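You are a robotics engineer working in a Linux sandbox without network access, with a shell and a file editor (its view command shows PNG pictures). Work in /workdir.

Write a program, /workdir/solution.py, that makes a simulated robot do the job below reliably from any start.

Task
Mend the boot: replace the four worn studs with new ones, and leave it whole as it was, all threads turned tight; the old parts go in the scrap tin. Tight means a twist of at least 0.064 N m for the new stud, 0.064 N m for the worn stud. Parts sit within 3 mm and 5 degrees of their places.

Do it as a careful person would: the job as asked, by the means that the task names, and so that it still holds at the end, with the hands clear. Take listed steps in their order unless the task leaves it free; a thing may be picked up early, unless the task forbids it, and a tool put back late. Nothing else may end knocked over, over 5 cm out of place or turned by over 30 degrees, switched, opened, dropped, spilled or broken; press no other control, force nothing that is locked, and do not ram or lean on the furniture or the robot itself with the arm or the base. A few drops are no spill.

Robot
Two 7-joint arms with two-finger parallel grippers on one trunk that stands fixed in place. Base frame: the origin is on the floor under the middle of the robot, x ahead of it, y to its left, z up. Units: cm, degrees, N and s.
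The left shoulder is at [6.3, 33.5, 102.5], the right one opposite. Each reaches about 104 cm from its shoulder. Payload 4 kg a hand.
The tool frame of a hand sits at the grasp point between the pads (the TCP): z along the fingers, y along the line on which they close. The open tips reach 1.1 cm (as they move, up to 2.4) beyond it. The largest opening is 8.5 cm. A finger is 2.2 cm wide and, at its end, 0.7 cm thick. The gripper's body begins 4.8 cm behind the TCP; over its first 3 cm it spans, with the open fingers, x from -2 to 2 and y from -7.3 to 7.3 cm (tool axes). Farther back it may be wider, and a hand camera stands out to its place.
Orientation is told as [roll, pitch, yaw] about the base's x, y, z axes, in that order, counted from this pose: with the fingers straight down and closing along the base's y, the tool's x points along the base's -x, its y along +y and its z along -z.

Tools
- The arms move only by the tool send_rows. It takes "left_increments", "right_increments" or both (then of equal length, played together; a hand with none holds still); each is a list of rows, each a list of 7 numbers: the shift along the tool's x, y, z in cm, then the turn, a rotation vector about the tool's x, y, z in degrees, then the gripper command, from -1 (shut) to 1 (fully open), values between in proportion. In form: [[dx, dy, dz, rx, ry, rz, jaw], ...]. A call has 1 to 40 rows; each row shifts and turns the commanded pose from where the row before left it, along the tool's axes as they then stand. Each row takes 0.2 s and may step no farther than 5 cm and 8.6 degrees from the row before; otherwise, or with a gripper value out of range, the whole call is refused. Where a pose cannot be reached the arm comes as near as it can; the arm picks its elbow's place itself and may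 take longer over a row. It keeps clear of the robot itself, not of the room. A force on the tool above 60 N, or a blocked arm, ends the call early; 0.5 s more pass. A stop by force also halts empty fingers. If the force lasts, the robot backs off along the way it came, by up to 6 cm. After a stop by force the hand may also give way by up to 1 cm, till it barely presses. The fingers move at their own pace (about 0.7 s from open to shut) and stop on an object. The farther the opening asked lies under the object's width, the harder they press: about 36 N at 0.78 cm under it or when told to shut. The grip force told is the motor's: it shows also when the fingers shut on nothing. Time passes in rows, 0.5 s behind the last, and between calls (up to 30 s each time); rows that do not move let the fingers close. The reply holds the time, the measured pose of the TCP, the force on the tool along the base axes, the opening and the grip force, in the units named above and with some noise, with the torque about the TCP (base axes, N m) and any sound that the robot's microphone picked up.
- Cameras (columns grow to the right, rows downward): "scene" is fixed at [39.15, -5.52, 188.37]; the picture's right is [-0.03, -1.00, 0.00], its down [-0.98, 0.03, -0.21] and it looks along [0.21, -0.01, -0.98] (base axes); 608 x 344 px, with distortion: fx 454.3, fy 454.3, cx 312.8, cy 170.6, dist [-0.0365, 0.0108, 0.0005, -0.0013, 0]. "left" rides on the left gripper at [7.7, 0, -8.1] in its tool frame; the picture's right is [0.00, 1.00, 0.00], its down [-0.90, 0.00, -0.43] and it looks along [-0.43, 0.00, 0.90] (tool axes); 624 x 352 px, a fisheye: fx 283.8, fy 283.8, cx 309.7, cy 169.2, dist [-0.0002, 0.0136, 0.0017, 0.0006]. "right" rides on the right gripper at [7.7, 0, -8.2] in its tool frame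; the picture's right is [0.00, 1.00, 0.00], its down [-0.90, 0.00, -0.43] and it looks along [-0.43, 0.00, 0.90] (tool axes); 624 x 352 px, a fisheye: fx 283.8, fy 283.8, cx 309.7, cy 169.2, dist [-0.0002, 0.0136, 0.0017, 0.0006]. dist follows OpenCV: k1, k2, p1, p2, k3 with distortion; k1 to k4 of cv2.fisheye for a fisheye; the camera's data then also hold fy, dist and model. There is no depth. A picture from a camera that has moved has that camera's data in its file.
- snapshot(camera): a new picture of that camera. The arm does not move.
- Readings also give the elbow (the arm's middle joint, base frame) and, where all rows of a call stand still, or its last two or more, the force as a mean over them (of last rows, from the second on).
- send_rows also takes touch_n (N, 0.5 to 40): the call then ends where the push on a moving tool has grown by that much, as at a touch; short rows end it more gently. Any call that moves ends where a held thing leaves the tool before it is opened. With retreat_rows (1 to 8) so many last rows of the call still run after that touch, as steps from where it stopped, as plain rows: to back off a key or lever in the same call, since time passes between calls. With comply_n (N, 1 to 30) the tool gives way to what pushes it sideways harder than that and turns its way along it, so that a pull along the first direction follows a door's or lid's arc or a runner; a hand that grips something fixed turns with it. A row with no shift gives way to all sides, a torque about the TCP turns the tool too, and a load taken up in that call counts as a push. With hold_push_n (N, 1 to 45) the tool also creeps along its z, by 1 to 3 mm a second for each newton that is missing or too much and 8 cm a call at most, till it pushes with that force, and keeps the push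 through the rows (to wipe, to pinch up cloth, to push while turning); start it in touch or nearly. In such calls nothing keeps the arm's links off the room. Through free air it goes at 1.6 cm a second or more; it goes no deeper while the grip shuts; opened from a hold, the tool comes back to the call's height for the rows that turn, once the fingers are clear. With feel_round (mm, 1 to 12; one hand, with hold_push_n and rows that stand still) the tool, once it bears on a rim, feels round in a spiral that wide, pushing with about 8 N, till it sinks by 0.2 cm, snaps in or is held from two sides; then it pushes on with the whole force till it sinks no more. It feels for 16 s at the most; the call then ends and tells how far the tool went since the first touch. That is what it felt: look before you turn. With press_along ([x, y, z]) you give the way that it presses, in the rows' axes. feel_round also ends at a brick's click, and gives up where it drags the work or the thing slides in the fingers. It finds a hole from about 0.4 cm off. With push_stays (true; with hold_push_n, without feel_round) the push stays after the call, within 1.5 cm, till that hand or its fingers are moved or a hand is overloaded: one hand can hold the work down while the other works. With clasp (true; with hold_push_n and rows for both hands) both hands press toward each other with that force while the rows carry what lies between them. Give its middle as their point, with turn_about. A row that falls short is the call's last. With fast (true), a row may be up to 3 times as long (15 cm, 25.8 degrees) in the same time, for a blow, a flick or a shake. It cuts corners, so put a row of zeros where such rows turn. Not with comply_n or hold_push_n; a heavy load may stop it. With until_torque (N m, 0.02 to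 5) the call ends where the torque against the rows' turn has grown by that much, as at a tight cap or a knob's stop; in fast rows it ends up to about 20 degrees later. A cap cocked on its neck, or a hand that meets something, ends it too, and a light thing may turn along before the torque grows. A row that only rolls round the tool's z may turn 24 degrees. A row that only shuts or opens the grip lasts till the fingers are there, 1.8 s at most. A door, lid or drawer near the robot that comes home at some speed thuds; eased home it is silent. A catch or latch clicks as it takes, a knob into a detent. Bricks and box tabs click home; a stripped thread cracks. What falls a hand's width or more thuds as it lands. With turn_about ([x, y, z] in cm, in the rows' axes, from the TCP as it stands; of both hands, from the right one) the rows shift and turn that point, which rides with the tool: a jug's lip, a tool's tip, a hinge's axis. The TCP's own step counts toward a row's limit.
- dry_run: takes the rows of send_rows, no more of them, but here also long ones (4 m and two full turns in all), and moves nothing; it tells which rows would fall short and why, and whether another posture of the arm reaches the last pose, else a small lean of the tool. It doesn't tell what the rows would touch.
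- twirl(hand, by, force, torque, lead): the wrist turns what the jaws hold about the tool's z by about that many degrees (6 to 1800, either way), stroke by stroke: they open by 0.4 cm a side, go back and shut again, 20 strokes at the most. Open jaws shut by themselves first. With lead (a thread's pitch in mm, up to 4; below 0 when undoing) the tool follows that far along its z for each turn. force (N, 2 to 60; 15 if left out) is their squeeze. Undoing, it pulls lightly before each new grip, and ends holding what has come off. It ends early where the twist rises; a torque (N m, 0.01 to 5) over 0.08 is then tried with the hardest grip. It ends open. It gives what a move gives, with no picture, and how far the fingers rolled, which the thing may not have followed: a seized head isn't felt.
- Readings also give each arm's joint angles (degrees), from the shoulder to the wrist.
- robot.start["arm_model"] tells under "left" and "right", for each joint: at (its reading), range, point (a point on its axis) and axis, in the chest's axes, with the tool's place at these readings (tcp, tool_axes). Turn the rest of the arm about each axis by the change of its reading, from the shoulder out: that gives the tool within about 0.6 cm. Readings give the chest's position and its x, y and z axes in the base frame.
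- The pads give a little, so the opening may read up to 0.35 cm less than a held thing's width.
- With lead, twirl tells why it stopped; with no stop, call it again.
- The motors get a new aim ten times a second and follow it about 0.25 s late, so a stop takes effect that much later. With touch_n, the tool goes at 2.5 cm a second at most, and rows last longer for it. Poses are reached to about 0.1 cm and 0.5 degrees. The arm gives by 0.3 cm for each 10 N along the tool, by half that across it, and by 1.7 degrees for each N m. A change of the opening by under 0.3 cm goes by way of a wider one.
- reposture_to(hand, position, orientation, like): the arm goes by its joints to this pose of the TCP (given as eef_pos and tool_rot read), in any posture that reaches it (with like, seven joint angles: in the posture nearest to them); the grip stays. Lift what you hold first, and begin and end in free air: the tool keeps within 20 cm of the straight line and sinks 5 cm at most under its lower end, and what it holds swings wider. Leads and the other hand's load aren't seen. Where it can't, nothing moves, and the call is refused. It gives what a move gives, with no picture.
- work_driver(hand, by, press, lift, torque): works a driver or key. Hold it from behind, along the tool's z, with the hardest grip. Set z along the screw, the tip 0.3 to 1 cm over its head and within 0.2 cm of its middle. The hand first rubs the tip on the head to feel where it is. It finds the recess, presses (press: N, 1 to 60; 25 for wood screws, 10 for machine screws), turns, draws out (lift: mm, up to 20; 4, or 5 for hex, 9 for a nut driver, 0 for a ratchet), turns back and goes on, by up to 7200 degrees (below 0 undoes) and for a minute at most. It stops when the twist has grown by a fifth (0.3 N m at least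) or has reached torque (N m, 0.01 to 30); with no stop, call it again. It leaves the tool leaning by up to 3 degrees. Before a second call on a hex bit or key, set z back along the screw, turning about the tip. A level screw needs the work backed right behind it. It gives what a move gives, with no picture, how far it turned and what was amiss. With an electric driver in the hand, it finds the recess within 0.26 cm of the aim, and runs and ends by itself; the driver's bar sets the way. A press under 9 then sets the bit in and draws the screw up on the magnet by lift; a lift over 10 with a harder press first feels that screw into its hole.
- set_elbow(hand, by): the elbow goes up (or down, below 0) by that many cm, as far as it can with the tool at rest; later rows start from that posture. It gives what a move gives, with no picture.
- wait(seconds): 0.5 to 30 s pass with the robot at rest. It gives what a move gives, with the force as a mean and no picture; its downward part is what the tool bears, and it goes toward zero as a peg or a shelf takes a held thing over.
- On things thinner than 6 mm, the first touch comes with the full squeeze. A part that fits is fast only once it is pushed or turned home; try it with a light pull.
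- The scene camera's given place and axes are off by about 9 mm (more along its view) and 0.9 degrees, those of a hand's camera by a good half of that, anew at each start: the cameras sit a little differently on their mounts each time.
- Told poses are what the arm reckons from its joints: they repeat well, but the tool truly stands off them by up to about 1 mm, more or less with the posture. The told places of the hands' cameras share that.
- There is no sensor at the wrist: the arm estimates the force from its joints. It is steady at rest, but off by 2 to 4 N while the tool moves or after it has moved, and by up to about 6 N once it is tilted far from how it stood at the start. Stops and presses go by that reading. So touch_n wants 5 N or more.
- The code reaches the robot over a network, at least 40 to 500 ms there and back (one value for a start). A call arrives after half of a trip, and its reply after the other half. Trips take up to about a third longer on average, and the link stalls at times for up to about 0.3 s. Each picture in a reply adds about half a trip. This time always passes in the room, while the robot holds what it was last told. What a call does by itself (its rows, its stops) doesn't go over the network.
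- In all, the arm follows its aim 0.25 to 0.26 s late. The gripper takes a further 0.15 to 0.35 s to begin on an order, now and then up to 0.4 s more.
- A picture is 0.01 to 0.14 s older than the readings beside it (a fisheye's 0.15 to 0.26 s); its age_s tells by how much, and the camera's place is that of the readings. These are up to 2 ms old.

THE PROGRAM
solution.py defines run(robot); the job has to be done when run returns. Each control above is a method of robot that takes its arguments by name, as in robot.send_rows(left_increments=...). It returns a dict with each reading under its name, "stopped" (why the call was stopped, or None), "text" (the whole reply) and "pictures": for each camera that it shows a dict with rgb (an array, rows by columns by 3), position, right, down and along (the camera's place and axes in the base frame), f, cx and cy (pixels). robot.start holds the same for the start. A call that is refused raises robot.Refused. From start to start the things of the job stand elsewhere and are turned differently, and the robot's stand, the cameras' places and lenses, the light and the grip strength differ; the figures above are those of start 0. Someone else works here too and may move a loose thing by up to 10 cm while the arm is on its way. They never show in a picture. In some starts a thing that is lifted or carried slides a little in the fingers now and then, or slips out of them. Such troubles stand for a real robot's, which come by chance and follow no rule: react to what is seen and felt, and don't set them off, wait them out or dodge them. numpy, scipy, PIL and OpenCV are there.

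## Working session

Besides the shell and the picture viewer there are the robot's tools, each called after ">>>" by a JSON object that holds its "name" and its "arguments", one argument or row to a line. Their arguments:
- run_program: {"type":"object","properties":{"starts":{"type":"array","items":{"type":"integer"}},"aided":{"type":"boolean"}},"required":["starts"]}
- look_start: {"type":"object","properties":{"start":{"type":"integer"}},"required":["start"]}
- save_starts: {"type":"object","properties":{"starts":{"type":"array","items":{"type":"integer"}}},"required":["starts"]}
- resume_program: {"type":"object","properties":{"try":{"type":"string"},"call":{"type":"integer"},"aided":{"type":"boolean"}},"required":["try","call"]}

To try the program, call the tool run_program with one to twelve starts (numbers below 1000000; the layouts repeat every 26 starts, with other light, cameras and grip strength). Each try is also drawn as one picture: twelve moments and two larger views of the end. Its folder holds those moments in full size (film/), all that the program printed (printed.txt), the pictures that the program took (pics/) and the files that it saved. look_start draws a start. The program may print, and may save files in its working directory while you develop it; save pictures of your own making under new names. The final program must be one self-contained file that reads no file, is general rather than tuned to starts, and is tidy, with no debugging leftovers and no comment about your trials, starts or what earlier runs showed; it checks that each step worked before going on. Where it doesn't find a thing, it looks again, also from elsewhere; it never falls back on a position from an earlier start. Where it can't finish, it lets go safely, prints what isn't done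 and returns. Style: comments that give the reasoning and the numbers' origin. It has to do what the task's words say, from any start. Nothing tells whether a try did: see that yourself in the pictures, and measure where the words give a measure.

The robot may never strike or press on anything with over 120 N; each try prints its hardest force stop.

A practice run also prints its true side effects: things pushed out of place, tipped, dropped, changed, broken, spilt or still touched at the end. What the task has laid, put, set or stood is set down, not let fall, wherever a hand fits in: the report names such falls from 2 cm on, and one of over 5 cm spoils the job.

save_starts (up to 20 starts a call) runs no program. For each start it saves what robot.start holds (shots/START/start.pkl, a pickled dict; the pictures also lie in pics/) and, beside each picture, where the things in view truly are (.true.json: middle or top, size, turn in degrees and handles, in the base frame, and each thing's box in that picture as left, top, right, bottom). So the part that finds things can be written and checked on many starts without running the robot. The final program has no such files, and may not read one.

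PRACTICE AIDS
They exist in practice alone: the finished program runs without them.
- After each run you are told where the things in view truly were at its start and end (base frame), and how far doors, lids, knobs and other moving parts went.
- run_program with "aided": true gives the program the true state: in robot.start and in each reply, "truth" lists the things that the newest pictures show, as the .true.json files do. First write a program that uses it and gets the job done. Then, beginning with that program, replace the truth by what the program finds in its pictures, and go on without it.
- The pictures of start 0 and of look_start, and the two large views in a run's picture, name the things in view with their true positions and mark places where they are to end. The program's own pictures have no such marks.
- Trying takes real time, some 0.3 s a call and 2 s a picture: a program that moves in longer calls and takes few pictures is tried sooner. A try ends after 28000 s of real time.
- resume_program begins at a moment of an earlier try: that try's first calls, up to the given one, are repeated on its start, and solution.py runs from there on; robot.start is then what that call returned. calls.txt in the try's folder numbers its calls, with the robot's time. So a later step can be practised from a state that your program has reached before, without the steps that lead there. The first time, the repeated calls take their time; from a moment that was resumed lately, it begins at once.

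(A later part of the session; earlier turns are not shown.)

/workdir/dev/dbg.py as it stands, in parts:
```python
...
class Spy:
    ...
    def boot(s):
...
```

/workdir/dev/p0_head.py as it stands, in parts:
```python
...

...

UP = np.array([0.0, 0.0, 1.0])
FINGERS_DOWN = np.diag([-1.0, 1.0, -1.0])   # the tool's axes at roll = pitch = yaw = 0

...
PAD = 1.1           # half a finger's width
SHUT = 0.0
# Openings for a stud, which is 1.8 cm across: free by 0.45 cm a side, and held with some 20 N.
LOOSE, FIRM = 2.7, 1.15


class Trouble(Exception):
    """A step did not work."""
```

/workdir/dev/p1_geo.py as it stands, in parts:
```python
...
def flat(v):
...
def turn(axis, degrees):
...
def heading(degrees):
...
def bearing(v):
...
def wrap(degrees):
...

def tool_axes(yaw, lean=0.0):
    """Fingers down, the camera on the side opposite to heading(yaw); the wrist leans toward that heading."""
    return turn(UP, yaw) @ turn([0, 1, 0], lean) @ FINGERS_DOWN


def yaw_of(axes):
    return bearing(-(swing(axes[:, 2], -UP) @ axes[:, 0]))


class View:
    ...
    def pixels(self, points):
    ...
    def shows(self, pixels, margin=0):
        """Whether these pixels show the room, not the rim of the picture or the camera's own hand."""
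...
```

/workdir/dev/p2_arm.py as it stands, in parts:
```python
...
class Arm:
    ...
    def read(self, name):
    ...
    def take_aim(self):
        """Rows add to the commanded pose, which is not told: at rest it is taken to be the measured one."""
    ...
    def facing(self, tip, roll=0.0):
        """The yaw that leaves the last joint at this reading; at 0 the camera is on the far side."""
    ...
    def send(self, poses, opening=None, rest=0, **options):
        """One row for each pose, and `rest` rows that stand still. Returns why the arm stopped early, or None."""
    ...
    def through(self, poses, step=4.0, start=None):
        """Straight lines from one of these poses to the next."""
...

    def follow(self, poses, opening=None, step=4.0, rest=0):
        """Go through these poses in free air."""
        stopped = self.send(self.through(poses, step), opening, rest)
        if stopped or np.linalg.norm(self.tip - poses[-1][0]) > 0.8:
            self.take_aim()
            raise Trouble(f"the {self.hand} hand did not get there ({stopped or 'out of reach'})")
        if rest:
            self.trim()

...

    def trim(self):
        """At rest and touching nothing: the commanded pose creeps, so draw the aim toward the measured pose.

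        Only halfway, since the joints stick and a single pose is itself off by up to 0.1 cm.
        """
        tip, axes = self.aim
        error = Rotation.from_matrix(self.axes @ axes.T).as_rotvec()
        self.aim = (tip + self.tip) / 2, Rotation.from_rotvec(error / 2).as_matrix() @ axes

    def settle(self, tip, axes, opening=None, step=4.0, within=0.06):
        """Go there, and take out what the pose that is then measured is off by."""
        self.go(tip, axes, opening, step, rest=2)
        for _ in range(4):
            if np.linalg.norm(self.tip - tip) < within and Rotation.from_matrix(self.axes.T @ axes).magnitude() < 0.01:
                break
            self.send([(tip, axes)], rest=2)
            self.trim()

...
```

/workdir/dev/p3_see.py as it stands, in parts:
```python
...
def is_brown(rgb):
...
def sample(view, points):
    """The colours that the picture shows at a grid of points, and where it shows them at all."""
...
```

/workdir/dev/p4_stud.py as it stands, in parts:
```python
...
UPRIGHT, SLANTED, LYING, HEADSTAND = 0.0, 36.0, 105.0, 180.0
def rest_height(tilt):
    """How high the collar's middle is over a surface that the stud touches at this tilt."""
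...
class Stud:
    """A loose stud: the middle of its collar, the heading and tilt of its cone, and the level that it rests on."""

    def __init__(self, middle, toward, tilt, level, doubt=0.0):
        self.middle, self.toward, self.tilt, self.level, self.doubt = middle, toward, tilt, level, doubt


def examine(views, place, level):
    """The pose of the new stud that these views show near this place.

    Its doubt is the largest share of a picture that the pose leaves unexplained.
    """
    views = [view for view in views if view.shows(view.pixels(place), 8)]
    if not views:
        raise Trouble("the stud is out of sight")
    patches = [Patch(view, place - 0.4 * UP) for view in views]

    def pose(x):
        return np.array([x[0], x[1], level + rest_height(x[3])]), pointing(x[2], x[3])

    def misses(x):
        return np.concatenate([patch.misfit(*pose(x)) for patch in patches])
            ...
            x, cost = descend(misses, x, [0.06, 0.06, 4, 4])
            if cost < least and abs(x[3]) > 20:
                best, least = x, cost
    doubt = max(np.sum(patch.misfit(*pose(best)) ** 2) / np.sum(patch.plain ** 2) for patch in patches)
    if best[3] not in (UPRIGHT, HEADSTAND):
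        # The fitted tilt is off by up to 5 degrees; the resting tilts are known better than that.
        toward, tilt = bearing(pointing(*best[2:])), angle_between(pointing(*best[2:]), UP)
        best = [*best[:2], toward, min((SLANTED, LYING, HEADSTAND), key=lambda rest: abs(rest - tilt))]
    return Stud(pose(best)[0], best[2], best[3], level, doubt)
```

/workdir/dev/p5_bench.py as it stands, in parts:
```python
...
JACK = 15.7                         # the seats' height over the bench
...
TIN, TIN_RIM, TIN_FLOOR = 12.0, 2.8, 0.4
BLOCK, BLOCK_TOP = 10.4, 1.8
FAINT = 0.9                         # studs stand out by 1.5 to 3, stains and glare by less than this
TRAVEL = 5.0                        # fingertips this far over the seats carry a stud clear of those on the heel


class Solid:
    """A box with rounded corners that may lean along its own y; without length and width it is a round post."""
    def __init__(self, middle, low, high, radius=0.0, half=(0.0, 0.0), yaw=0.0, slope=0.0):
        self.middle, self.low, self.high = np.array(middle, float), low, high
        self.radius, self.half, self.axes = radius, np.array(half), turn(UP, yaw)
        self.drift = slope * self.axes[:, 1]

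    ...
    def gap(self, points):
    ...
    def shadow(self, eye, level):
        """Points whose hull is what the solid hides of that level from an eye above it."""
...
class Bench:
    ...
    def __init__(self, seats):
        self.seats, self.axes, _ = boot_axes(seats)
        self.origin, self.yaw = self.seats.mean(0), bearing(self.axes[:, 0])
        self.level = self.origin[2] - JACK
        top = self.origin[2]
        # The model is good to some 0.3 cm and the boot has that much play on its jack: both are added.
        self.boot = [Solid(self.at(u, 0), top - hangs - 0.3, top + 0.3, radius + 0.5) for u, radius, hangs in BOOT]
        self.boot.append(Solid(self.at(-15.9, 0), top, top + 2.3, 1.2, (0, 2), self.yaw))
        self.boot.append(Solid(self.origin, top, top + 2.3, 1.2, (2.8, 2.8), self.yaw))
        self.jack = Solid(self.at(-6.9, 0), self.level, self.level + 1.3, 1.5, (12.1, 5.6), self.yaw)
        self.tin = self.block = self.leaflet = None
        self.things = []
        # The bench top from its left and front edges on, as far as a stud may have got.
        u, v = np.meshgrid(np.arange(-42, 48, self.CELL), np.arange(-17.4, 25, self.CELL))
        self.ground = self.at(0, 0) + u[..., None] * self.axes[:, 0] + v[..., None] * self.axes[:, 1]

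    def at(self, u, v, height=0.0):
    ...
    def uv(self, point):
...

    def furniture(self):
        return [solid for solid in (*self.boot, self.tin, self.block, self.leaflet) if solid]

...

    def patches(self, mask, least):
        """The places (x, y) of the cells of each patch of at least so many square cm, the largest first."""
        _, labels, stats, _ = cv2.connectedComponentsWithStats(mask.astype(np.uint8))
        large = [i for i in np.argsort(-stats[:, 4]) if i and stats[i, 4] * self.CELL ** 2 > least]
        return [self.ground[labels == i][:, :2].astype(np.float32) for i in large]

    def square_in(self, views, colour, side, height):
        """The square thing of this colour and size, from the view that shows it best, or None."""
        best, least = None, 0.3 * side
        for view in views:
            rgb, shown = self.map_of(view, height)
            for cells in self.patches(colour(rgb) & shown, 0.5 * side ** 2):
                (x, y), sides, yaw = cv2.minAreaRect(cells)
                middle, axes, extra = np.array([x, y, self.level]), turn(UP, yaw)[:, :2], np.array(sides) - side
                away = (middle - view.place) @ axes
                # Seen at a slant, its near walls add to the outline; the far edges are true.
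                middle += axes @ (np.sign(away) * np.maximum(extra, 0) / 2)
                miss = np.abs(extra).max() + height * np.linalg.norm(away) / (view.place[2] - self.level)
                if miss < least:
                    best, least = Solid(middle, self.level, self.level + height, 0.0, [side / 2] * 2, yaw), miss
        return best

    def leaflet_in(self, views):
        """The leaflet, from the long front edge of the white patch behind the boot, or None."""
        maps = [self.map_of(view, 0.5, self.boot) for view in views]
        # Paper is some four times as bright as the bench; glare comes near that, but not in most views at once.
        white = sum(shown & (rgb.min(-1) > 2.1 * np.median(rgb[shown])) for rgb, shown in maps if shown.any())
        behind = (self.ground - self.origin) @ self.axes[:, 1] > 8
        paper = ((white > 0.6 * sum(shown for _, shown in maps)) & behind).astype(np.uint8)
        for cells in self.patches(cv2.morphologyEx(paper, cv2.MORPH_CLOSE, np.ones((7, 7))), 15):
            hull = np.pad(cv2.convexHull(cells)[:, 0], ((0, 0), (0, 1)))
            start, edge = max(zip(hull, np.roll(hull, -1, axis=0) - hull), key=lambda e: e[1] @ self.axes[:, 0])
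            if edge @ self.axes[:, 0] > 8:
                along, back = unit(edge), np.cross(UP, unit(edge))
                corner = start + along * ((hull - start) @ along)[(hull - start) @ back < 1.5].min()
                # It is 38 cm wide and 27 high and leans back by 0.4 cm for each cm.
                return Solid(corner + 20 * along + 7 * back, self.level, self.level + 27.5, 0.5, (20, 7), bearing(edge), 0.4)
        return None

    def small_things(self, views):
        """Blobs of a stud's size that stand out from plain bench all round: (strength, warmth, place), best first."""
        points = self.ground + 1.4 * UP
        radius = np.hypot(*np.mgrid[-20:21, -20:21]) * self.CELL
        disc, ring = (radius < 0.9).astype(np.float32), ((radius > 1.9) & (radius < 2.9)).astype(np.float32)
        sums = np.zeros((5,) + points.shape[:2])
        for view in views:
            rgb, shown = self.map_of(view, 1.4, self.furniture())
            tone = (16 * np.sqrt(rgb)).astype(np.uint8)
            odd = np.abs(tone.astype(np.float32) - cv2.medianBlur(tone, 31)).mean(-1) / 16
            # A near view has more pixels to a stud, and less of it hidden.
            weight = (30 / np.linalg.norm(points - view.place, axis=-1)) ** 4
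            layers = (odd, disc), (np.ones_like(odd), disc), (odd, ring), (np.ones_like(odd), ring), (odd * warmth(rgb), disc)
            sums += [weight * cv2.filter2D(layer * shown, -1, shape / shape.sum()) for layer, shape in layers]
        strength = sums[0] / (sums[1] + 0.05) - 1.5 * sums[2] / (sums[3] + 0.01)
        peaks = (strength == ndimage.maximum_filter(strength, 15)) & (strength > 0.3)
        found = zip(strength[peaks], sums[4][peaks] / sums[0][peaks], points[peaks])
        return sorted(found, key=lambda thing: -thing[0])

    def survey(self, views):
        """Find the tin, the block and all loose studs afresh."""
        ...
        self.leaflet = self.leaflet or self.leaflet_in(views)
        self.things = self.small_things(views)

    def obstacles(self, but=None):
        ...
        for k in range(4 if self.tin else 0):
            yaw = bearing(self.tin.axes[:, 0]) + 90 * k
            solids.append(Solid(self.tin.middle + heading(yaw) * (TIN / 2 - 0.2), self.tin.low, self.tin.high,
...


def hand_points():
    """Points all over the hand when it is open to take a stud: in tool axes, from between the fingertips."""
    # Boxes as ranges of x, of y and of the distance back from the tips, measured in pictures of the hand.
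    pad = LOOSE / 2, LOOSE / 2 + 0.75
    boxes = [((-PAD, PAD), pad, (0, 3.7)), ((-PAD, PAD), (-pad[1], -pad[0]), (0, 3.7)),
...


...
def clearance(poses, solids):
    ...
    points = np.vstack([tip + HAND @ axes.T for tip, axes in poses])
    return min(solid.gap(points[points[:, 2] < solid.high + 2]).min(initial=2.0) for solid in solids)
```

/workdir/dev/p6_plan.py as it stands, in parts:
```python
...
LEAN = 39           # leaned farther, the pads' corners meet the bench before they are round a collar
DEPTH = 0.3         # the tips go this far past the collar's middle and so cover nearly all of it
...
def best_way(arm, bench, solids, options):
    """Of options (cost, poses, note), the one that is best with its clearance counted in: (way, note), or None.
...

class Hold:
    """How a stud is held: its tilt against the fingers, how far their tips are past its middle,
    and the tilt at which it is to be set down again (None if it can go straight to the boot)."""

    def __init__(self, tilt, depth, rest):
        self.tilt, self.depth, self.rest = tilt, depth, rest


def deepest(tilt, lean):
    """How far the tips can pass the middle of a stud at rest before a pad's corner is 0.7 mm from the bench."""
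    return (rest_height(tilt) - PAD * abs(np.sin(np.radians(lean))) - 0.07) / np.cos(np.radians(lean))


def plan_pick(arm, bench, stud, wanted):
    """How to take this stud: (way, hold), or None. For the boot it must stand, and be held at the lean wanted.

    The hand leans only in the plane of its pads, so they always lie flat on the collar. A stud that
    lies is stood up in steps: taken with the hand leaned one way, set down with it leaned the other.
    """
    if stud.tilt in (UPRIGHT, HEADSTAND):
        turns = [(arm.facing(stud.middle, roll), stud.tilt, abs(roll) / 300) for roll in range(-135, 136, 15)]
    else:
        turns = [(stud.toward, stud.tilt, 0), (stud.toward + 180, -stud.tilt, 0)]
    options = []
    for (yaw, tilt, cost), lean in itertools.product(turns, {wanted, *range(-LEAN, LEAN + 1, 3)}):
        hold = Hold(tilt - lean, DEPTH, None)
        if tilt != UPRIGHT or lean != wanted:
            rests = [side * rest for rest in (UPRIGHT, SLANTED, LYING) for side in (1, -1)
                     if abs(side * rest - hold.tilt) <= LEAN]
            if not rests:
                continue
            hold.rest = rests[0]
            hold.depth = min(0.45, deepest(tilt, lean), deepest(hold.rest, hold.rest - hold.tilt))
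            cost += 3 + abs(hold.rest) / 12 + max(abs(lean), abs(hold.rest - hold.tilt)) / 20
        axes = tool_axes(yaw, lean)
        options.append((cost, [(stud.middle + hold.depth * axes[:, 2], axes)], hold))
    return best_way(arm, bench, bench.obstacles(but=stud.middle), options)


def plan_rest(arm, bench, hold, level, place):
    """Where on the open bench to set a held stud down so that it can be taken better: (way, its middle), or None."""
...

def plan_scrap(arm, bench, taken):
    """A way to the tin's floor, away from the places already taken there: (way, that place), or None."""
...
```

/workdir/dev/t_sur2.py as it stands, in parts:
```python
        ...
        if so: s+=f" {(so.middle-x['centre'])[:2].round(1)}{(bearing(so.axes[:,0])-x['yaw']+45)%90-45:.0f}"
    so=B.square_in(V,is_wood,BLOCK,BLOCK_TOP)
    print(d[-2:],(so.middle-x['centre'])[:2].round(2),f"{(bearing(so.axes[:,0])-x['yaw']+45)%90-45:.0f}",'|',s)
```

```bash
cd /workdir; cat dev/t_plan.py; cat dev/lay2.py; python3 dev/lay2.py | cut -c1-220; ls shots
```

```text
exec(open('/workdir/dev/lib.py').read())
exec(open('/workdir/dev/t_sur.py').read().split('ims=[]')[0].split('\n',1)[1])
class R: pass
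for d in sorted(glob.glob('runs/013_*')):
    F=sorted(glob.glob(d+'/v*.pkl'))[-6:]
    if len(F)<6: continue
    B=bench_of(d); V=[load(f) for f in F]; B.survey(V); r=R(); r.start=pickle.load(open(d+'/start.pkl','rb'))
    T={(x['name'],tuple(x['centre'])):x for v in V for x in v.truth if 'centre' in x}
    x=[x for (n,p),x in T.items() if n=='scrap tin'][0]; B.tin=Solid([*x['centre'][:2],B.level],B.level,B.level+2.8,0,[6,6],x['yaw'])
    for h in ('right','left'):
        a=Arm(r,h); S=[strokes_at(a,s) for s in B.seats]
        if not any(S): continue
        t=time.time(); p=plan_scrap(a,B,np.zeros((0,2))); s=f"{d[-2:]} {h[0]} {[s and s.lean for s in S]} tin "+(f"{angle_between(p[0][-1][1][:,2],-UP):.0f}/{clearance(p[0],B.obstacles()):.1f}" if p else 'NONE')+f' {time.time()-t:.1f}s |'
        for n,q in T:
            if n=='new stud' and q[2]<80:
                t=time.time(); st=Stud(np.array([*q[:2],B.level+COLLAR]),0,0.,B.level); p=plan_pick(a,B,st,0)
                s+=f" ({B.uv(st.middle)[0]:.0f},{B.uv(st.middle)[1]:.0f})"+(f"{-p[1].tilt:.0f}/{clearance(p[0],B.obstacles(st.middle)):.1f}" if p else 'NONE')
                if p and p[1].rest is not None:
                    q=plan_rest(a,B,p[1],B.level,st.middle); s+='>'+(str(B.uv(q[1]).round().astype(int)) if q else 'NONE')
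                s+=f' {time.time()-t:.0f}s'
        print(s)
exec(open('/workdir/dev/lib.py').read())
import json,collections
L=collections.defaultdict(dict)
def add(s,d):
    for t in d:
        p=t.get('centre',t.get('top',t.get('middle')))
        if p is None: continue
        L[s%26].setdefault(t['name'],{})[tuple(p)]=t
for f in glob.glob('shots/*/pics/*.true.json'):
    d=json.load(open(f)); add(int(f.split('/')[1]),d if isinstance(d,list) else d.get('things',d))
print({n for s in L for n in L[s]})
for s in range(26):
    W=np.array(list(L[s]['worn stud'])); H=np.array([p for p in L[s]['new stud'] if p[2]>80]); yaw=list(L[s]['worn stud'].values())[0]['yaw']
    u=heading(yaw); v=np.cross(UP,u); o=H.mean(0)+15.9*u if len(H)==2 else W.mean(0)
    def b(p): d=np.array(p)-o; return (round(d@u),round(d@v))
    g=lambda n:[(b(p),round(wrap(t['yaw']-yaw)),)+((t['size'],) if s<4 and n=='stud leaflet' else ()) for p,t in L[s].get(n,{}).items()][:1]
    print(s,[b(p) for p in L[s]['new stud'] if p[2]<80],'tin',g('scrap tin'),'leaf',g('stud leaflet'),'blk',g('stud block'))
for n in L[0]:
    if 'stud' not in n: print(n,list(L[0][n].values())[0])
print([list(L[s]['iron boot jack'].values())[0] for s in L if 'iron boot jack' in L[s]][0])
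{'canvas white tin', 'new stud', 'iron boot jack', 'stud block', 'black polish lid', 'canvas white lid', 'rugby boot', 'black polish dauber', 'scrap tin', 'worn stud'}
0 [(29, -6), (3, 10), (19, 7), (18, -13)] tin [((-29, -1), -6)] leaf [] blk [((19, -2), 0)]
1 [(24, 6), (26, -5), (15, -13), (10, 4)] tin [((-29, -3), 6)] leaf [] blk [((19, -2), 0)]
2 [(9, -8), (28, -10), (18, -13), (12, 5)] tin [((-29, 1), -1)] leaf [] blk [((19, -2), 0)]
3 [(31, -6), (2, 11), (19, 11), (11, 8)] tin [((-30, -2), 0)] leaf [] blk []
4 [(-9, -12), (21, -11), (17, -10), (23, 9)] tin [((-30, 0), 0)] leaf [] blk []
5 [(-10, -10), (10, 4), (9, 12), (31, -3)] tin [((-28, -2), -2)] leaf [] blk [((19, -2), 0)]
6 [(31, 5), (25, 8), (14, -12), (13, 12)] tin [((-30, -1), 1)] leaf [] blk [((19, -2), 0)]
7 [(16, 12), (17, -11), (3, 11), (-9, -10)] tin [((-29, -3), -4)] leaf [] blk [((19, -1), 0)]
8 [(26, 10), (15, 11), (10, 5), (3, -14)] tin [((-30, 0), 6)] leaf [] blk []
9 [(18, -12), (11, -9), (24, 7), (24, -11)] tin [((-30, -4), 6)] leaf [] blk []
10 [(9, 7), (13, 8), (12, -5), (13, -13)] tin [((-28, -1), 3)] leaf [] blk []
11 [(25, 9), (19, 8), (10, 10), (11, -11)] tin [((-30, 2), 2)] leaf [] blk [((19, -2), 0)]
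12 [(13, -13), (21, -11), (28, 7), (23, 9)] tin [((-28, -2), 1)] leaf [] blk []
13 [(-12, -12), (1, 9), (28, 1), (29, -4)] tin [((-29, 1), 5)] leaf [] blk [((19, -2), 0)]
14 [(27, -1), (30, -9), (32, 1), (11, 12)] tin [((-30, -4), -1)] leaf [] blk []
15 [(22, -14), (-12, -12), (31, -5), (31, 2)] tin [((-30, -7), -1)] leaf [] blk []
16 [(26, 5), (-5, -12), (27, -4), (20, 9)] tin [((-28, 3), 3)] leaf [] blk [((19, -2), 0)]
17 [(13, 7), (17, -12), (4, -13), (22, 8)] tin [((-29, 1), -7)] leaf [] blk []
18 [(5, 11), (3, -11), (0, 11), (9, 12)] tin [((-28, 1), -3)] leaf [] blk []
19 [(32, -4), (27, -3), (14, 11), (11, -8)] tin [((-29, 3), -9)] leaf [] blk [((19, -2), 0)]
20 [(24, 6), (28, -5), (30, 5), (23, -12)] tin [((-29, 1), 8)] leaf [] blk [((19, -2), 0)]
21 [(-6, -12), (13, 13), (31, -4), (26, -12)] tin [((-28, -5), 4)] leaf [] blk []
22 [(2, -11), (29, -3), (13, -9), (0, 12)] tin [((-30, -4), -5)] leaf [] blk [((19, -2), 0)]
23 [(27, 0), (14, -10), (16, 11)] tin [((-28, -4), 2)] leaf [] blk [((19, -2), 0)]
24 [(4, 11), (14, 5), (30, -2), (31, 4)] tin [((-29, -4), -2)] leaf [] blk []
25 [(7, 12), (23, 9), (-12, -10), (24, -12)] tin [((-29, -5), 9)] leaf [] blk []
scrap tin {'name': 'scrap tin', 'top': [60.7, 28.2, 75.4], 'size': [11.4, 11.4], 'yaw': -96.0}
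rugby boot {'name': 'rugby boot', 'centre': [61.9, 4.2, 85.9], 'size': [31.2, 10.0, 9.4], 'yaw': -90.0, 'tilt': 0, 'foot_top_z': [81.1, 90.7], 'box': [184, 208, 345, 275]}
iron boot jack {'name': 'iron boot jack', 'centre': [62.0, 6.0, 82.0], 'size': [27.0, 14.0, 14.1], 'yaw': -90.0, 'tilt': 0, 'foot_top_z': [75.0, 89.1], 'box': [180, 157, 320, 211]}
{'name': 'iron boot jack', 'centre': [67.0, -9.0, 82.0], 'size': [27.0, 14.0, 14.1], 'yaw': -90.0, 'tilt': 0, 'foot_top_z': [75.0, 89.1], 'box': [140, 178, 274, 243]}
0
1
10
11
12
13
14
15
16
17
18
19
2
20
21
22
23
24
25
26
27
3
33
4
44
5
6
7
8
9
```

```bash
cd /workdir; cp -r dev dev_ctx5_backup
python3 - <<'E'
import re
p='/workdir/dev/p2_arm.py'; s=open(p).read()
old=s[s.index('    def follow(self, poses'):s.index('    def trim(self):')]
new='''    def follow(self, poses, opening=None, rest=0, gently=False):
        """Go through these poses; gently is for the last centimetres, where something may be in the way."""
        # The force reading wanders by up to 6 N. At 1.5 cm/s a stop comes some 12 N late.
        guard = {"touch_n": 12} if gently else {}
        stopped = self.send(self.through(poses, 0.3 if gently else 4.0), opening, rest, **guard)
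        if stopped or np.linalg.norm(self.tip - poses[-1][0]) > 0.8:
            self.take_aim()
            raise Trouble(f"the {self.hand} hand did not get there ({stopped or 'out of reach'})")
        if rest:
            self.trim()

    def go(self, tip, axes, opening=None, rest=0, gently=False):
        self.follow([(tip, axes)], opening, rest, gently)

'''
s=s.replace(old,new)
s=s.replace('''    def settle(self, tip, axes, opening=None, step=4.0, within=0.06):
        """Go there, and take out what the pose that is then measured is off by."""
        self.go(tip, axes, opening, step, rest=2)
        for _ in range(4):
            if np.linalg.norm(self.tip - tip) < within and''','''    def settle(self, tip, axes, opening=None, gently=False):
        """Go there, and take out what the pose that is then measured is off by."""
        self.go(tip, axes, opening, 2, gently)
        for _ in range(3):
            if np.linalg.norm(self.tip - tip) < 0.06 and''')
open(p,'w').write(s)

p='/workdir/dev/p4_stud.py'; s=open(p).read()
s=s.replace('''    def __init__(self, middle, toward, tilt, level, doubt=0.0):
        self.middle, self.toward, self.tilt, self.level, self.doubt = middle, toward, tilt, level, doubt
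''','''    def __init__(self, place, level, toward=0.0, tilt=UPRIGHT, doubt=0.0, worn=False):
        self.middle = flat(place) + (level + rest_height(tilt)) * UP
        self.level, self.toward, self.tilt, self.doubt, self.worn = level, toward, tilt, doubt, worn

    def agrees_with(self, other):
        return (self.tilt == other.tilt and np.linalg.norm(self.middle - other.middle) < 0.6
                and (self.tilt in (UPRIGHT, HEADSTAND) or abs(wrap(self.toward - other.toward)) < 12))
''')
s=s.replace("return Stud(pose(best)[0], best[2], best[3], level, doubt)","return Stud(best, level, best[2], best[3], doubt)")
s=s.replace('''    views = [view for view in views if view.shows(view.pixels(place), 8)]
''','''    place = flat(place) + (level + 1.6) * UP
    views = [view for view in views if view.shows(view.pixels(place), 8)]
''')
open(p,'w').write(s)

p='/workdir/dev/p5_bench.py'; s=open(p).read()
s=s.replace('''BLOCK, BLOCK_TOP = 10.4, 1.8
''','''BLOCK, BLOCK_TOP = 10.4, 1.8
JACK_FOOT = 1.2                     # the thickness of the plate on which the jack stands
BOSS = 0.3                          # the seats stand this far proud of the sole
BLOB = 1.4                          # the height at which a loose stud shows most
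''')
s=s.replace('''        self.boot.append(Solid(self.at(-15.9, 0), top, top + 2.3, 1.2, (0, 2), self.yaw))
        self.boot.append(Solid(self.origin, top, top + 2.3, 1.2, (2.8, 2.8), self.yaw))
        self.jack = Solid(self.at(-6.9, 0), self.level, self.level + 1.3, 1.5, (12.1, 5.6), self.yaw)
''','''        self.heel_studs = Solid(self.at(-15.9, 0), top, top + 2.3, 1.2, (0, 2), self.yaw)
        self.state = ["worn"] * 4       # of each seat: worn, empty, loose or tight
        self.jack = Solid(self.at(-6.9, 0), self.level, self.level + JACK_FOOT, 1.5, (12.1, 5.6), self.yaw)
''')
old=s[s.index('    def furniture(self):'):s.index('    def patches(self')]
new='''    def fitted(self):
        """The studs on the boot."""
        return [self.heel_studs] + [Solid(seat, seat[2], seat[2] + (1.6 if state == "worn" else 2.3), 1.2)
                                    for seat, state in zip(self.seats, self.state) if state != "empty"]

    def levels_at(self, place):
        """The levels on which a blob at that place may rest; near the edge of the jack's plate there are two."""
        level, beside = place[2] - BLOB, self.jack.beside(place)
        if level > self.level + 0.5 or beside > 0.8:
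            return [level]
        return [level + JACK_FOOT] + [level] * bool(beside > -1.5)

    def map_of(self, view, height, behind=(), within=()):
        """The view laid on the ground plan at that height over the bench, and which cells it shows.

        Cells behind the first solids are left out and, if second ones are given, all that are not within those.
        """
        def covered_by(solids):
            cover = np.zeros(self.ground.shape[:2], np.uint8)
            for solid in solids:
                cells = (solid.shadow(view.place, self.level + height) - self.ground[0, 0]) @ self.axes[:, :2] / self.CELL
                cv2.fillConvexPoly(cover, cv2.convexHull(np.round(cells).astype(np.int32)), 1)
            return cover > 0

        rgb, shown = sample(view, self.ground + height * UP)
        shown &= ~covered_by(behind) & (covered_by(within) if within else True)
        return rgb, cv2.erode(shown.astype(np.uint8), np.ones((5, 5))) > 0

'''
s=s.replace(old,new)
old=s[s.index('    def square_in(self'):s.index('    def leaflet_in(self')]
new='''    def square_in(self, views, colour, side, height):
        """The square thing of this colour and size that the views show, or None."""
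        maps = [(view, colour(rgb), shown) for view in views for rgb, shown in [self.map_of(view, height, self.boot)]]
        outlines = [cv2.minAreaRect(cells) for _, coloured, shown in maps
                    for cells in self.patches(coloured & shown, 0.4 * side ** 2)]
        outlines = [(np.abs(np.array(sides) - side).max(), *middle, yaw) for middle, sides, yaw in outlines]
        if not outlines or min(outlines)[0] > 0.35 * side:
            return None

        def square(x):
            return Solid([x[0], x[1], self.level], self.level, self.level + height, 0.0, [side / 2] * 2, x[2])

        # Its top must show the colour and rays that miss it must not; its walls may be in shade and count for neither.
        guess, top = np.array(min(outlines)[1:]), self.ground + height * UP
        near = square(guess).beside(top) < 3
        near[::2] = False
        plain, rays = np.vstack([top[near & shown & ~coloured] for _, coloured, shown in maps]), []
        for view, coloured, shown in maps:
            cells = top[near & shown & coloured]
            rays.append([cells + (cells - view.place) * down / (view.place[2] - self.level - height)
                         for down in (0, height / 2, height)])
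        rays = np.concatenate(rays, axis=1)

        def misfit(x):
            wrong_by = np.append(-square(x).beside(plain), square(x).beside(rays).min(0))
            return np.clip(0.5 + wrong_by / 0.4, 0, 1).sum()

        simplex = guess + np.vstack([np.zeros(3), np.diag([0.7, 0.7, 3])])
        return square(minimize(misfit, guess, method="Nelder-Mead",
                               options={"initial_simplex": simplex, "xatol": 0.05, "fatol": 2}).x)

'''
s=s.replace(old,new)
s=s.replace('''    def small_things(self, views):
        """Blobs of a stud's size that stand out from plain bench all round: (strength, warmth, place), best first."""
        points = self.ground + 1.4 * UP
''','''    def small_things(self, views, level, behind, within=()):
        """Blobs of a stud's size on that level which stand out from plain ground all round: (strength, warmth, place)."""
        points = self.ground + (level - self.level + BLOB) * UP
''')
s=s.replace("rgb, shown = self.map_of(view, 1.4, self.furniture())","rgb, shown = self.map_of(view, level - self.level + BLOB, behind, within)")
s=s.replace('''        found = zip(strength[peaks], sums[4][peaks] / sums[0][peaks], points[peaks])
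        return sorted(found, key=lambda thing: -thing[0])
''','''        return list(zip(strength[peaks], sums[4][peaks] / sums[0][peaks], points[peaks]))
''')
old=s[s.index('        self.things = self.small_things(views)'):s.index('def hand_points')]
new='''        boot = self.boot + self.fitted()
        self.things = self.small_things(views, self.level, boot + list(filter(None, (self.tin, self.block, self.leaflet))))
        # One that has slipped out of the fingers may also lie on the sole or on the block.
        sole = self.origin[2] - BOSS
        sockets = [Solid(seat, sole, seat[2], 0.7) for seat in self.seats]
        self.things += self.small_things(views, sole, self.fitted() + sockets,
                                         [Solid(post.middle, sole, sole, post.radius - 1.1) for post in self.boot])
        if self.block:
            top = self.block.high
            self.things += self.small_things(views, top, boot, [Solid(self.block.middle, top, top, 0.0, self.block.half,
                                                                      bearing(self.block.axes[:, 0]))])

    def worn_stud(self, views, place, level):
        """The loose worn stud near this place; its doubt is how far (cm) the views disagree.

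        It is as high as it is wide, so however it lies the middle of its brown patch is all that is needed.
        """
        middles = []
        for view in views:
            rgb, shown = self.map_of(view, level + 0.8 - self.level)
            near = shown & (np.linalg.norm((self.ground - place)[..., :2], axis=-1) < 2.4)
            brown, bright = is_brown(rgb) & near, rgb.sum(-1)
            if brown.sum() > 0.6 * near.sum():
                # The block's wood is brown too, but lighter.
                brown &= bright < 0.7 * np.median(bright[near])
            middles += [cells.mean(0) for cells in self.patches(brown, 1.3)[:1]]
        if not middles:
            raise Trouble("no worn stud is there")
        return Stud(middles[-1], level, doubt=np.linalg.norm(middles[-1] - middles[0]) / 2, worn=True)

    def forget(self, place):
        self.things = [thing for thing in self.things if np.linalg.norm(flat(thing[2] - place)) > 1.5]

    def obstacles(self, but=None):
        """All that stands on the bench, but for that stud and what it rests on. Of the tin only the walls count."""
        solids = list(filter(None, (*self.boot, *self.fitted(), self.jack, self.block, self.leaflet)))
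        for k in range(4 if self.tin else 0):
            yaw = bearing(self.tin.axes[:, 0]) + 90 * k
            solids.append(Solid(self.tin.middle + heading(yaw) * (TIN / 2 - 0.2), self.tin.low, self.tin.high,
                                0.4, (0, TIN / 2), yaw))
        # A stud that lies reaches 1.3 cm from its middle, one that stands is 2.6 cm high.
        solids += [Solid(place, place[2] - BLOB, place[2] - BLOB + 2.7, 1.2) for strength, _, place in self.things
                   if strength > FAINT and (but is None or np.linalg.norm(flat(place - but.middle)) > 1.5)]
        return [solid for solid in solids if but is None or solid.high > but.level + 0.8]


'''
s=s.replace(old,new)
s=s.replace("self.radius, self.half, self.axes = radius, np.array(half), turn(UP, yaw)","self.radius, self.half, self.yaw, self.axes = radius, np.array(half), yaw, turn(UP, yaw)")
s=s.replace('''            self.things += self.small_things(views, top, boot, [Solid(self.block.middle, top, top, 0.0, self.block.half,
                                                                      bearing(self.block.axes[:, 0]))])
''','''            face = Solid(self.block.middle, top, top, 0.0, self.block.half, self.block.yaw)
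            self.things += self.small_things(views, top, boot, [face])
''')
s=s.replace("yaw = bearing(self.tin.axes[:, 0]) + 90 * k","yaw = self.tin.yaw + 90 * k")
s=s.replace("for solid in solids)\n","for solid in solids)\n")
open(p,'w').write(s)

p='/workdir/dev/p6_plan.py'; s=open(p).read()
old=s[s.index('class Hold:'):s.index('def plan_scrap')]
new='''class Hold:
    """How a stud is held: its tilt against the fingers, how far their tips are past its middle, the tilt at
    which it can be set down again, the hand's sideways lean, and whether it is fit for use as it is."""

    def __init__(self, tilt, depth, rest=UPRIGHT, sideways=0.0, ready=False):
        self.tilt, self.depth, self.rest, self.sideways, self.ready = tilt, depth, rest, sideways, ready


def deepest(tilt, lean, sideways):
    """How far the tips can pass the middle of a stud at rest before a pad's corner is 0.7 mm from the bench."""
    x, y, z = np.abs(tool_axes(0, lean, sideways)[2])
    return (rest_height(tilt) - PAD * x - (LOOSE / 2 + FINGER) * y - 0.07) / z


def plan_pick(arm, bench, stud, wanted):
    """How to take this stud: (way, hold), or None. For the boot it must stand, and be held at a lean that is wanted.

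    The hand leans in the plane of its pads, so that they lie flat on the collar. A stud that lies is
    stood up in steps: taken with the hand leaned one way, set down with it leaned the other.
    Where there is no room for that, it is taken askew and first moved to the open bench as it is.
    """
    if stud.tilt in (UPRIGHT, HEADSTAND):
        turns = [(arm.facing(stud.middle, roll), stud.tilt, 0, abs(roll) / 300) for roll in range(-150, 151, 15)]
    else:
        turns = [(stud.toward + flip + skew, sign * stud.tilt, skew, 0)
                 for flip, sign in ((0, 1), (180, -1)) for skew in (0, -12, 12, -25, 25)]
    leans = [(lean, 0) for lean in {*wanted, *range(-LEAN, LEAN + 1, 3)}]
    leans += itertools.product(range(-36, 37, 6), (-16, -8, 8, 16))
    options = []
    for (yaw, tilt, skew, cost), (lean, sideways) in itertools.product(turns, leans):
        rests = [sign * rest for rest in (UPRIGHT, SLANTED, LYING) for sign in (1, -1)
                 if abs(sign * rest - tilt + lean) <= LEAN and not (skew or sideways)]
        hold = Hold(tilt - lean, DEPTH, (rests + [tilt])[0], sideways)
        if stud.worn:
            hold.ready, hold.depth = bool(wanted), min(0.8, deepest(tilt, lean, sideways))
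            cost += (abs(lean) + abs(sideways)) / 20
        elif tilt == UPRIGHT and lean in wanted and not sideways:
            hold.ready = True
        else:
            hold.depth = min(0.45, deepest(tilt, lean, sideways), deepest(hold.rest, hold.rest - hold.tilt, sideways))
            cost += 3 + abs(hold.rest) / 20 + max(abs(lean), abs(hold.rest - hold.tilt)) / 20
            cost += abs(skew) / 25 + abs(sideways) / 8
        if hold.depth > 0.1:
            axes = tool_axes(yaw, lean, sideways)
            options.append((cost, [(stud.middle + hold.depth * axes[:, 2], axes)], hold))
    return best_way(arm, bench, bench.obstacles(but=stud), options)


def plan_rest(arm, taker, bench, hold, place):
    """Where on the open bench this arm can set down a stud from that place so that the taker gets at it well.

    Returns (way, the stud as it will rest), or None.
    """
    solids, options = bench.obstacles(), []
    spots = np.array([bench.at(u, v) for u in range(-21, 45, 3) for v in range(-12, 10, 3)])
    room = np.min([solid.gap(spots + UP) for solid in solids], axis=0)
    for (spot, free), roll in itertools.product(zip(spots, room), (-110, -80, -40, 0, 40, 80, 110)):
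        far = np.linalg.norm(flat(spot - taker.shoulder))
        # A stud that topples rolls round in a circle of some 3 cm. Across the taker's arm, leaning takes no reach.
        if free > 3 and 30 < far < taker.reach - 4:
            yaw = arm.facing(spot, roll)
            stud = Stud(spot, arm.seats[0, 2] - JACK, yaw + 180 * (hold.rest < 0), abs(hold.rest))
            axes = tool_axes(yaw, hold.rest - hold.tilt, hold.sideways)
            poses = [(stud.middle + hold.depth * axes[:, 2], axes)]
            if arm is taker:
                # It will be taken again at the lean that stands it up farthest.
                axes = tool_axes(yaw, np.clip(hold.rest, 3 - LEAN, LEAN - 3))
                poses.append((stud.middle + 0.2 * axes[:, 2], axes))
            cost = np.linalg.norm(flat(spot - place)) / 40 + max(0, 7 - free) / 2 + abs(bench.uv(spot)[1] + 3) / 15
            options.append((cost + max(0, far - taker.reach + 10) / 3 + 0.5 * (abs(roll) < 80), poses, stud))
    return best_way(arm, bench, solids, options)


'''
s=s.replace(old,new)
open(p,'w').write(s)

p='/workdir/dev/p1_geo.py'; s=open(p).read()
old=s[s.index('def tool_axes('):s.index('def yaw_of')]
new='''def tool_axes(yaw, lean=0.0, sideways=0.0):
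    """Fingers down, the camera on the side opposite to heading(yaw); the wrist leans toward that heading."""
    return Rotation.from_euler("xyz", [sideways, lean, yaw], degrees=True).as_matrix() @ FINGERS_DOWN


'''
s=s.replace(old,new); open(p,'w').write(s)
p='/workdir/dev/p0_head.py'; s=open(p).read()
s=s.replace("SHUT = 0.0\n","FINGER = 0.75       # its thickness at the end\n"); open(p,'w').write(s)
p='/workdir/dev/p5_bench.py'; s=open(p).read()
s=s.replace("LOOSE / 2 + 0.75","LOOSE / 2 + FINGER"); open(p,'w').write(s)
E
sed -i 's/so=B.square_in(V,is_wood,BLOCK,BLOCK_TOP)/t=time.time(); so=B.square_in(V,is_wood,BLOCK,BLOCK_TOP); s+=f" {time.time()-t:.1f}s"; ti=B.square_in(V,is_green,TIN,TIN_RIM); y=[x for (n,p),x in T.items() if n=="scrap tin"][0]; s+=" tin "+(str((ti.middle-y.get("centre",y.get("top")))[:2].round(1))+str(round((ti.yaw-y["yaw"]+45)%90-45)) if ti else "none")/' dev/t_sur2.py; python3 dev/t_sur2.py
```

```text
12 [-0.08 -0.06] 0 |  [ 0.  -0.1]1 [ 0.  -0.2]0 [-0.3 -0.1]1 0.5s tin [-0.1 -0.2]0
12 [-0.09 -0.05] 0 |  [0.2 0.1]-1 [-0.3 -0.1]0 0.4s tin [-0.1 -0.2]0
19 [-0.01 -0.05] -0 |  [ 0.1 -0. ]1 [ 0.1 -0.1]-0 [ 0.1 -0.1]-0 0.5s tin [ 0.  -0.2]0
19 [-0.05 -0.05] 0 |  [ 0.2 -0. ]-0 [ 0.3 -0.1]-0 [ 0.  -0.1]-0 0.4s tin [ 0.  -0.1]0
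52 [0.01 0.11] 0 |  [0.2 0.1]0 [-0.   0.1]1 [-0.2  0.3]0 0.4s tin [-0.2  0.2]0
52 [-0.09  0.15] -0 |  [-0.1  0.2]0 0.4s tin [-0.2  0.2]0
55 [ 0.   -0.13] -0 |  [ 0.  -0.1]0 [ 0.3 -0.1]-1 [ 0.  -0.2]-0 0.4s tin [ 0.2 -0.2]0
55 [-0.01 -0.19] 0 |  [ 0.  -0.2]0 0.3s tin [ 0.2 -0.2]1
60 [-0.21 -0.06] -0 |  [0.  0.1]-0 [ 0.  -0.1]0 [-0.3 -0.1]-0 0.4s tin [-0.1 -0.1]0
60 [-0.21 -0.04] 0 |  [-0.2 -0.1]-0 0.4s tin [-0.1 -0.1]0
62 [-0.04  0.16] -0 |  [0.1 0.2]-0 [0.2 0.2]-0 [-0.1  0.2]0 0.5s tin [0.  0.2]0
65 [-0.34 -0.1 ] -0 |  [-0.1  0.1]-0 [-0.  -0.1]-0 [-0.3 -0.2]-0 0.4s tin [-0.1 -0.2]0
65 [-0.06 -0.1 ] -0 |  [ 0.2 -0. ]-0 0.4s tin [ 0.2 -0. ]0
77 [-0.12  0.09] -1 |  [0.1 0.2]-1 [0.2 0.1]-1 [-0.1  0.1]-0 0.5s tin [0.3 0.1]0
77 [-0.18 -0.14] -0 |  [0.1 0. ]-1 0.4s tin [ 0.2 -0.1]0
```

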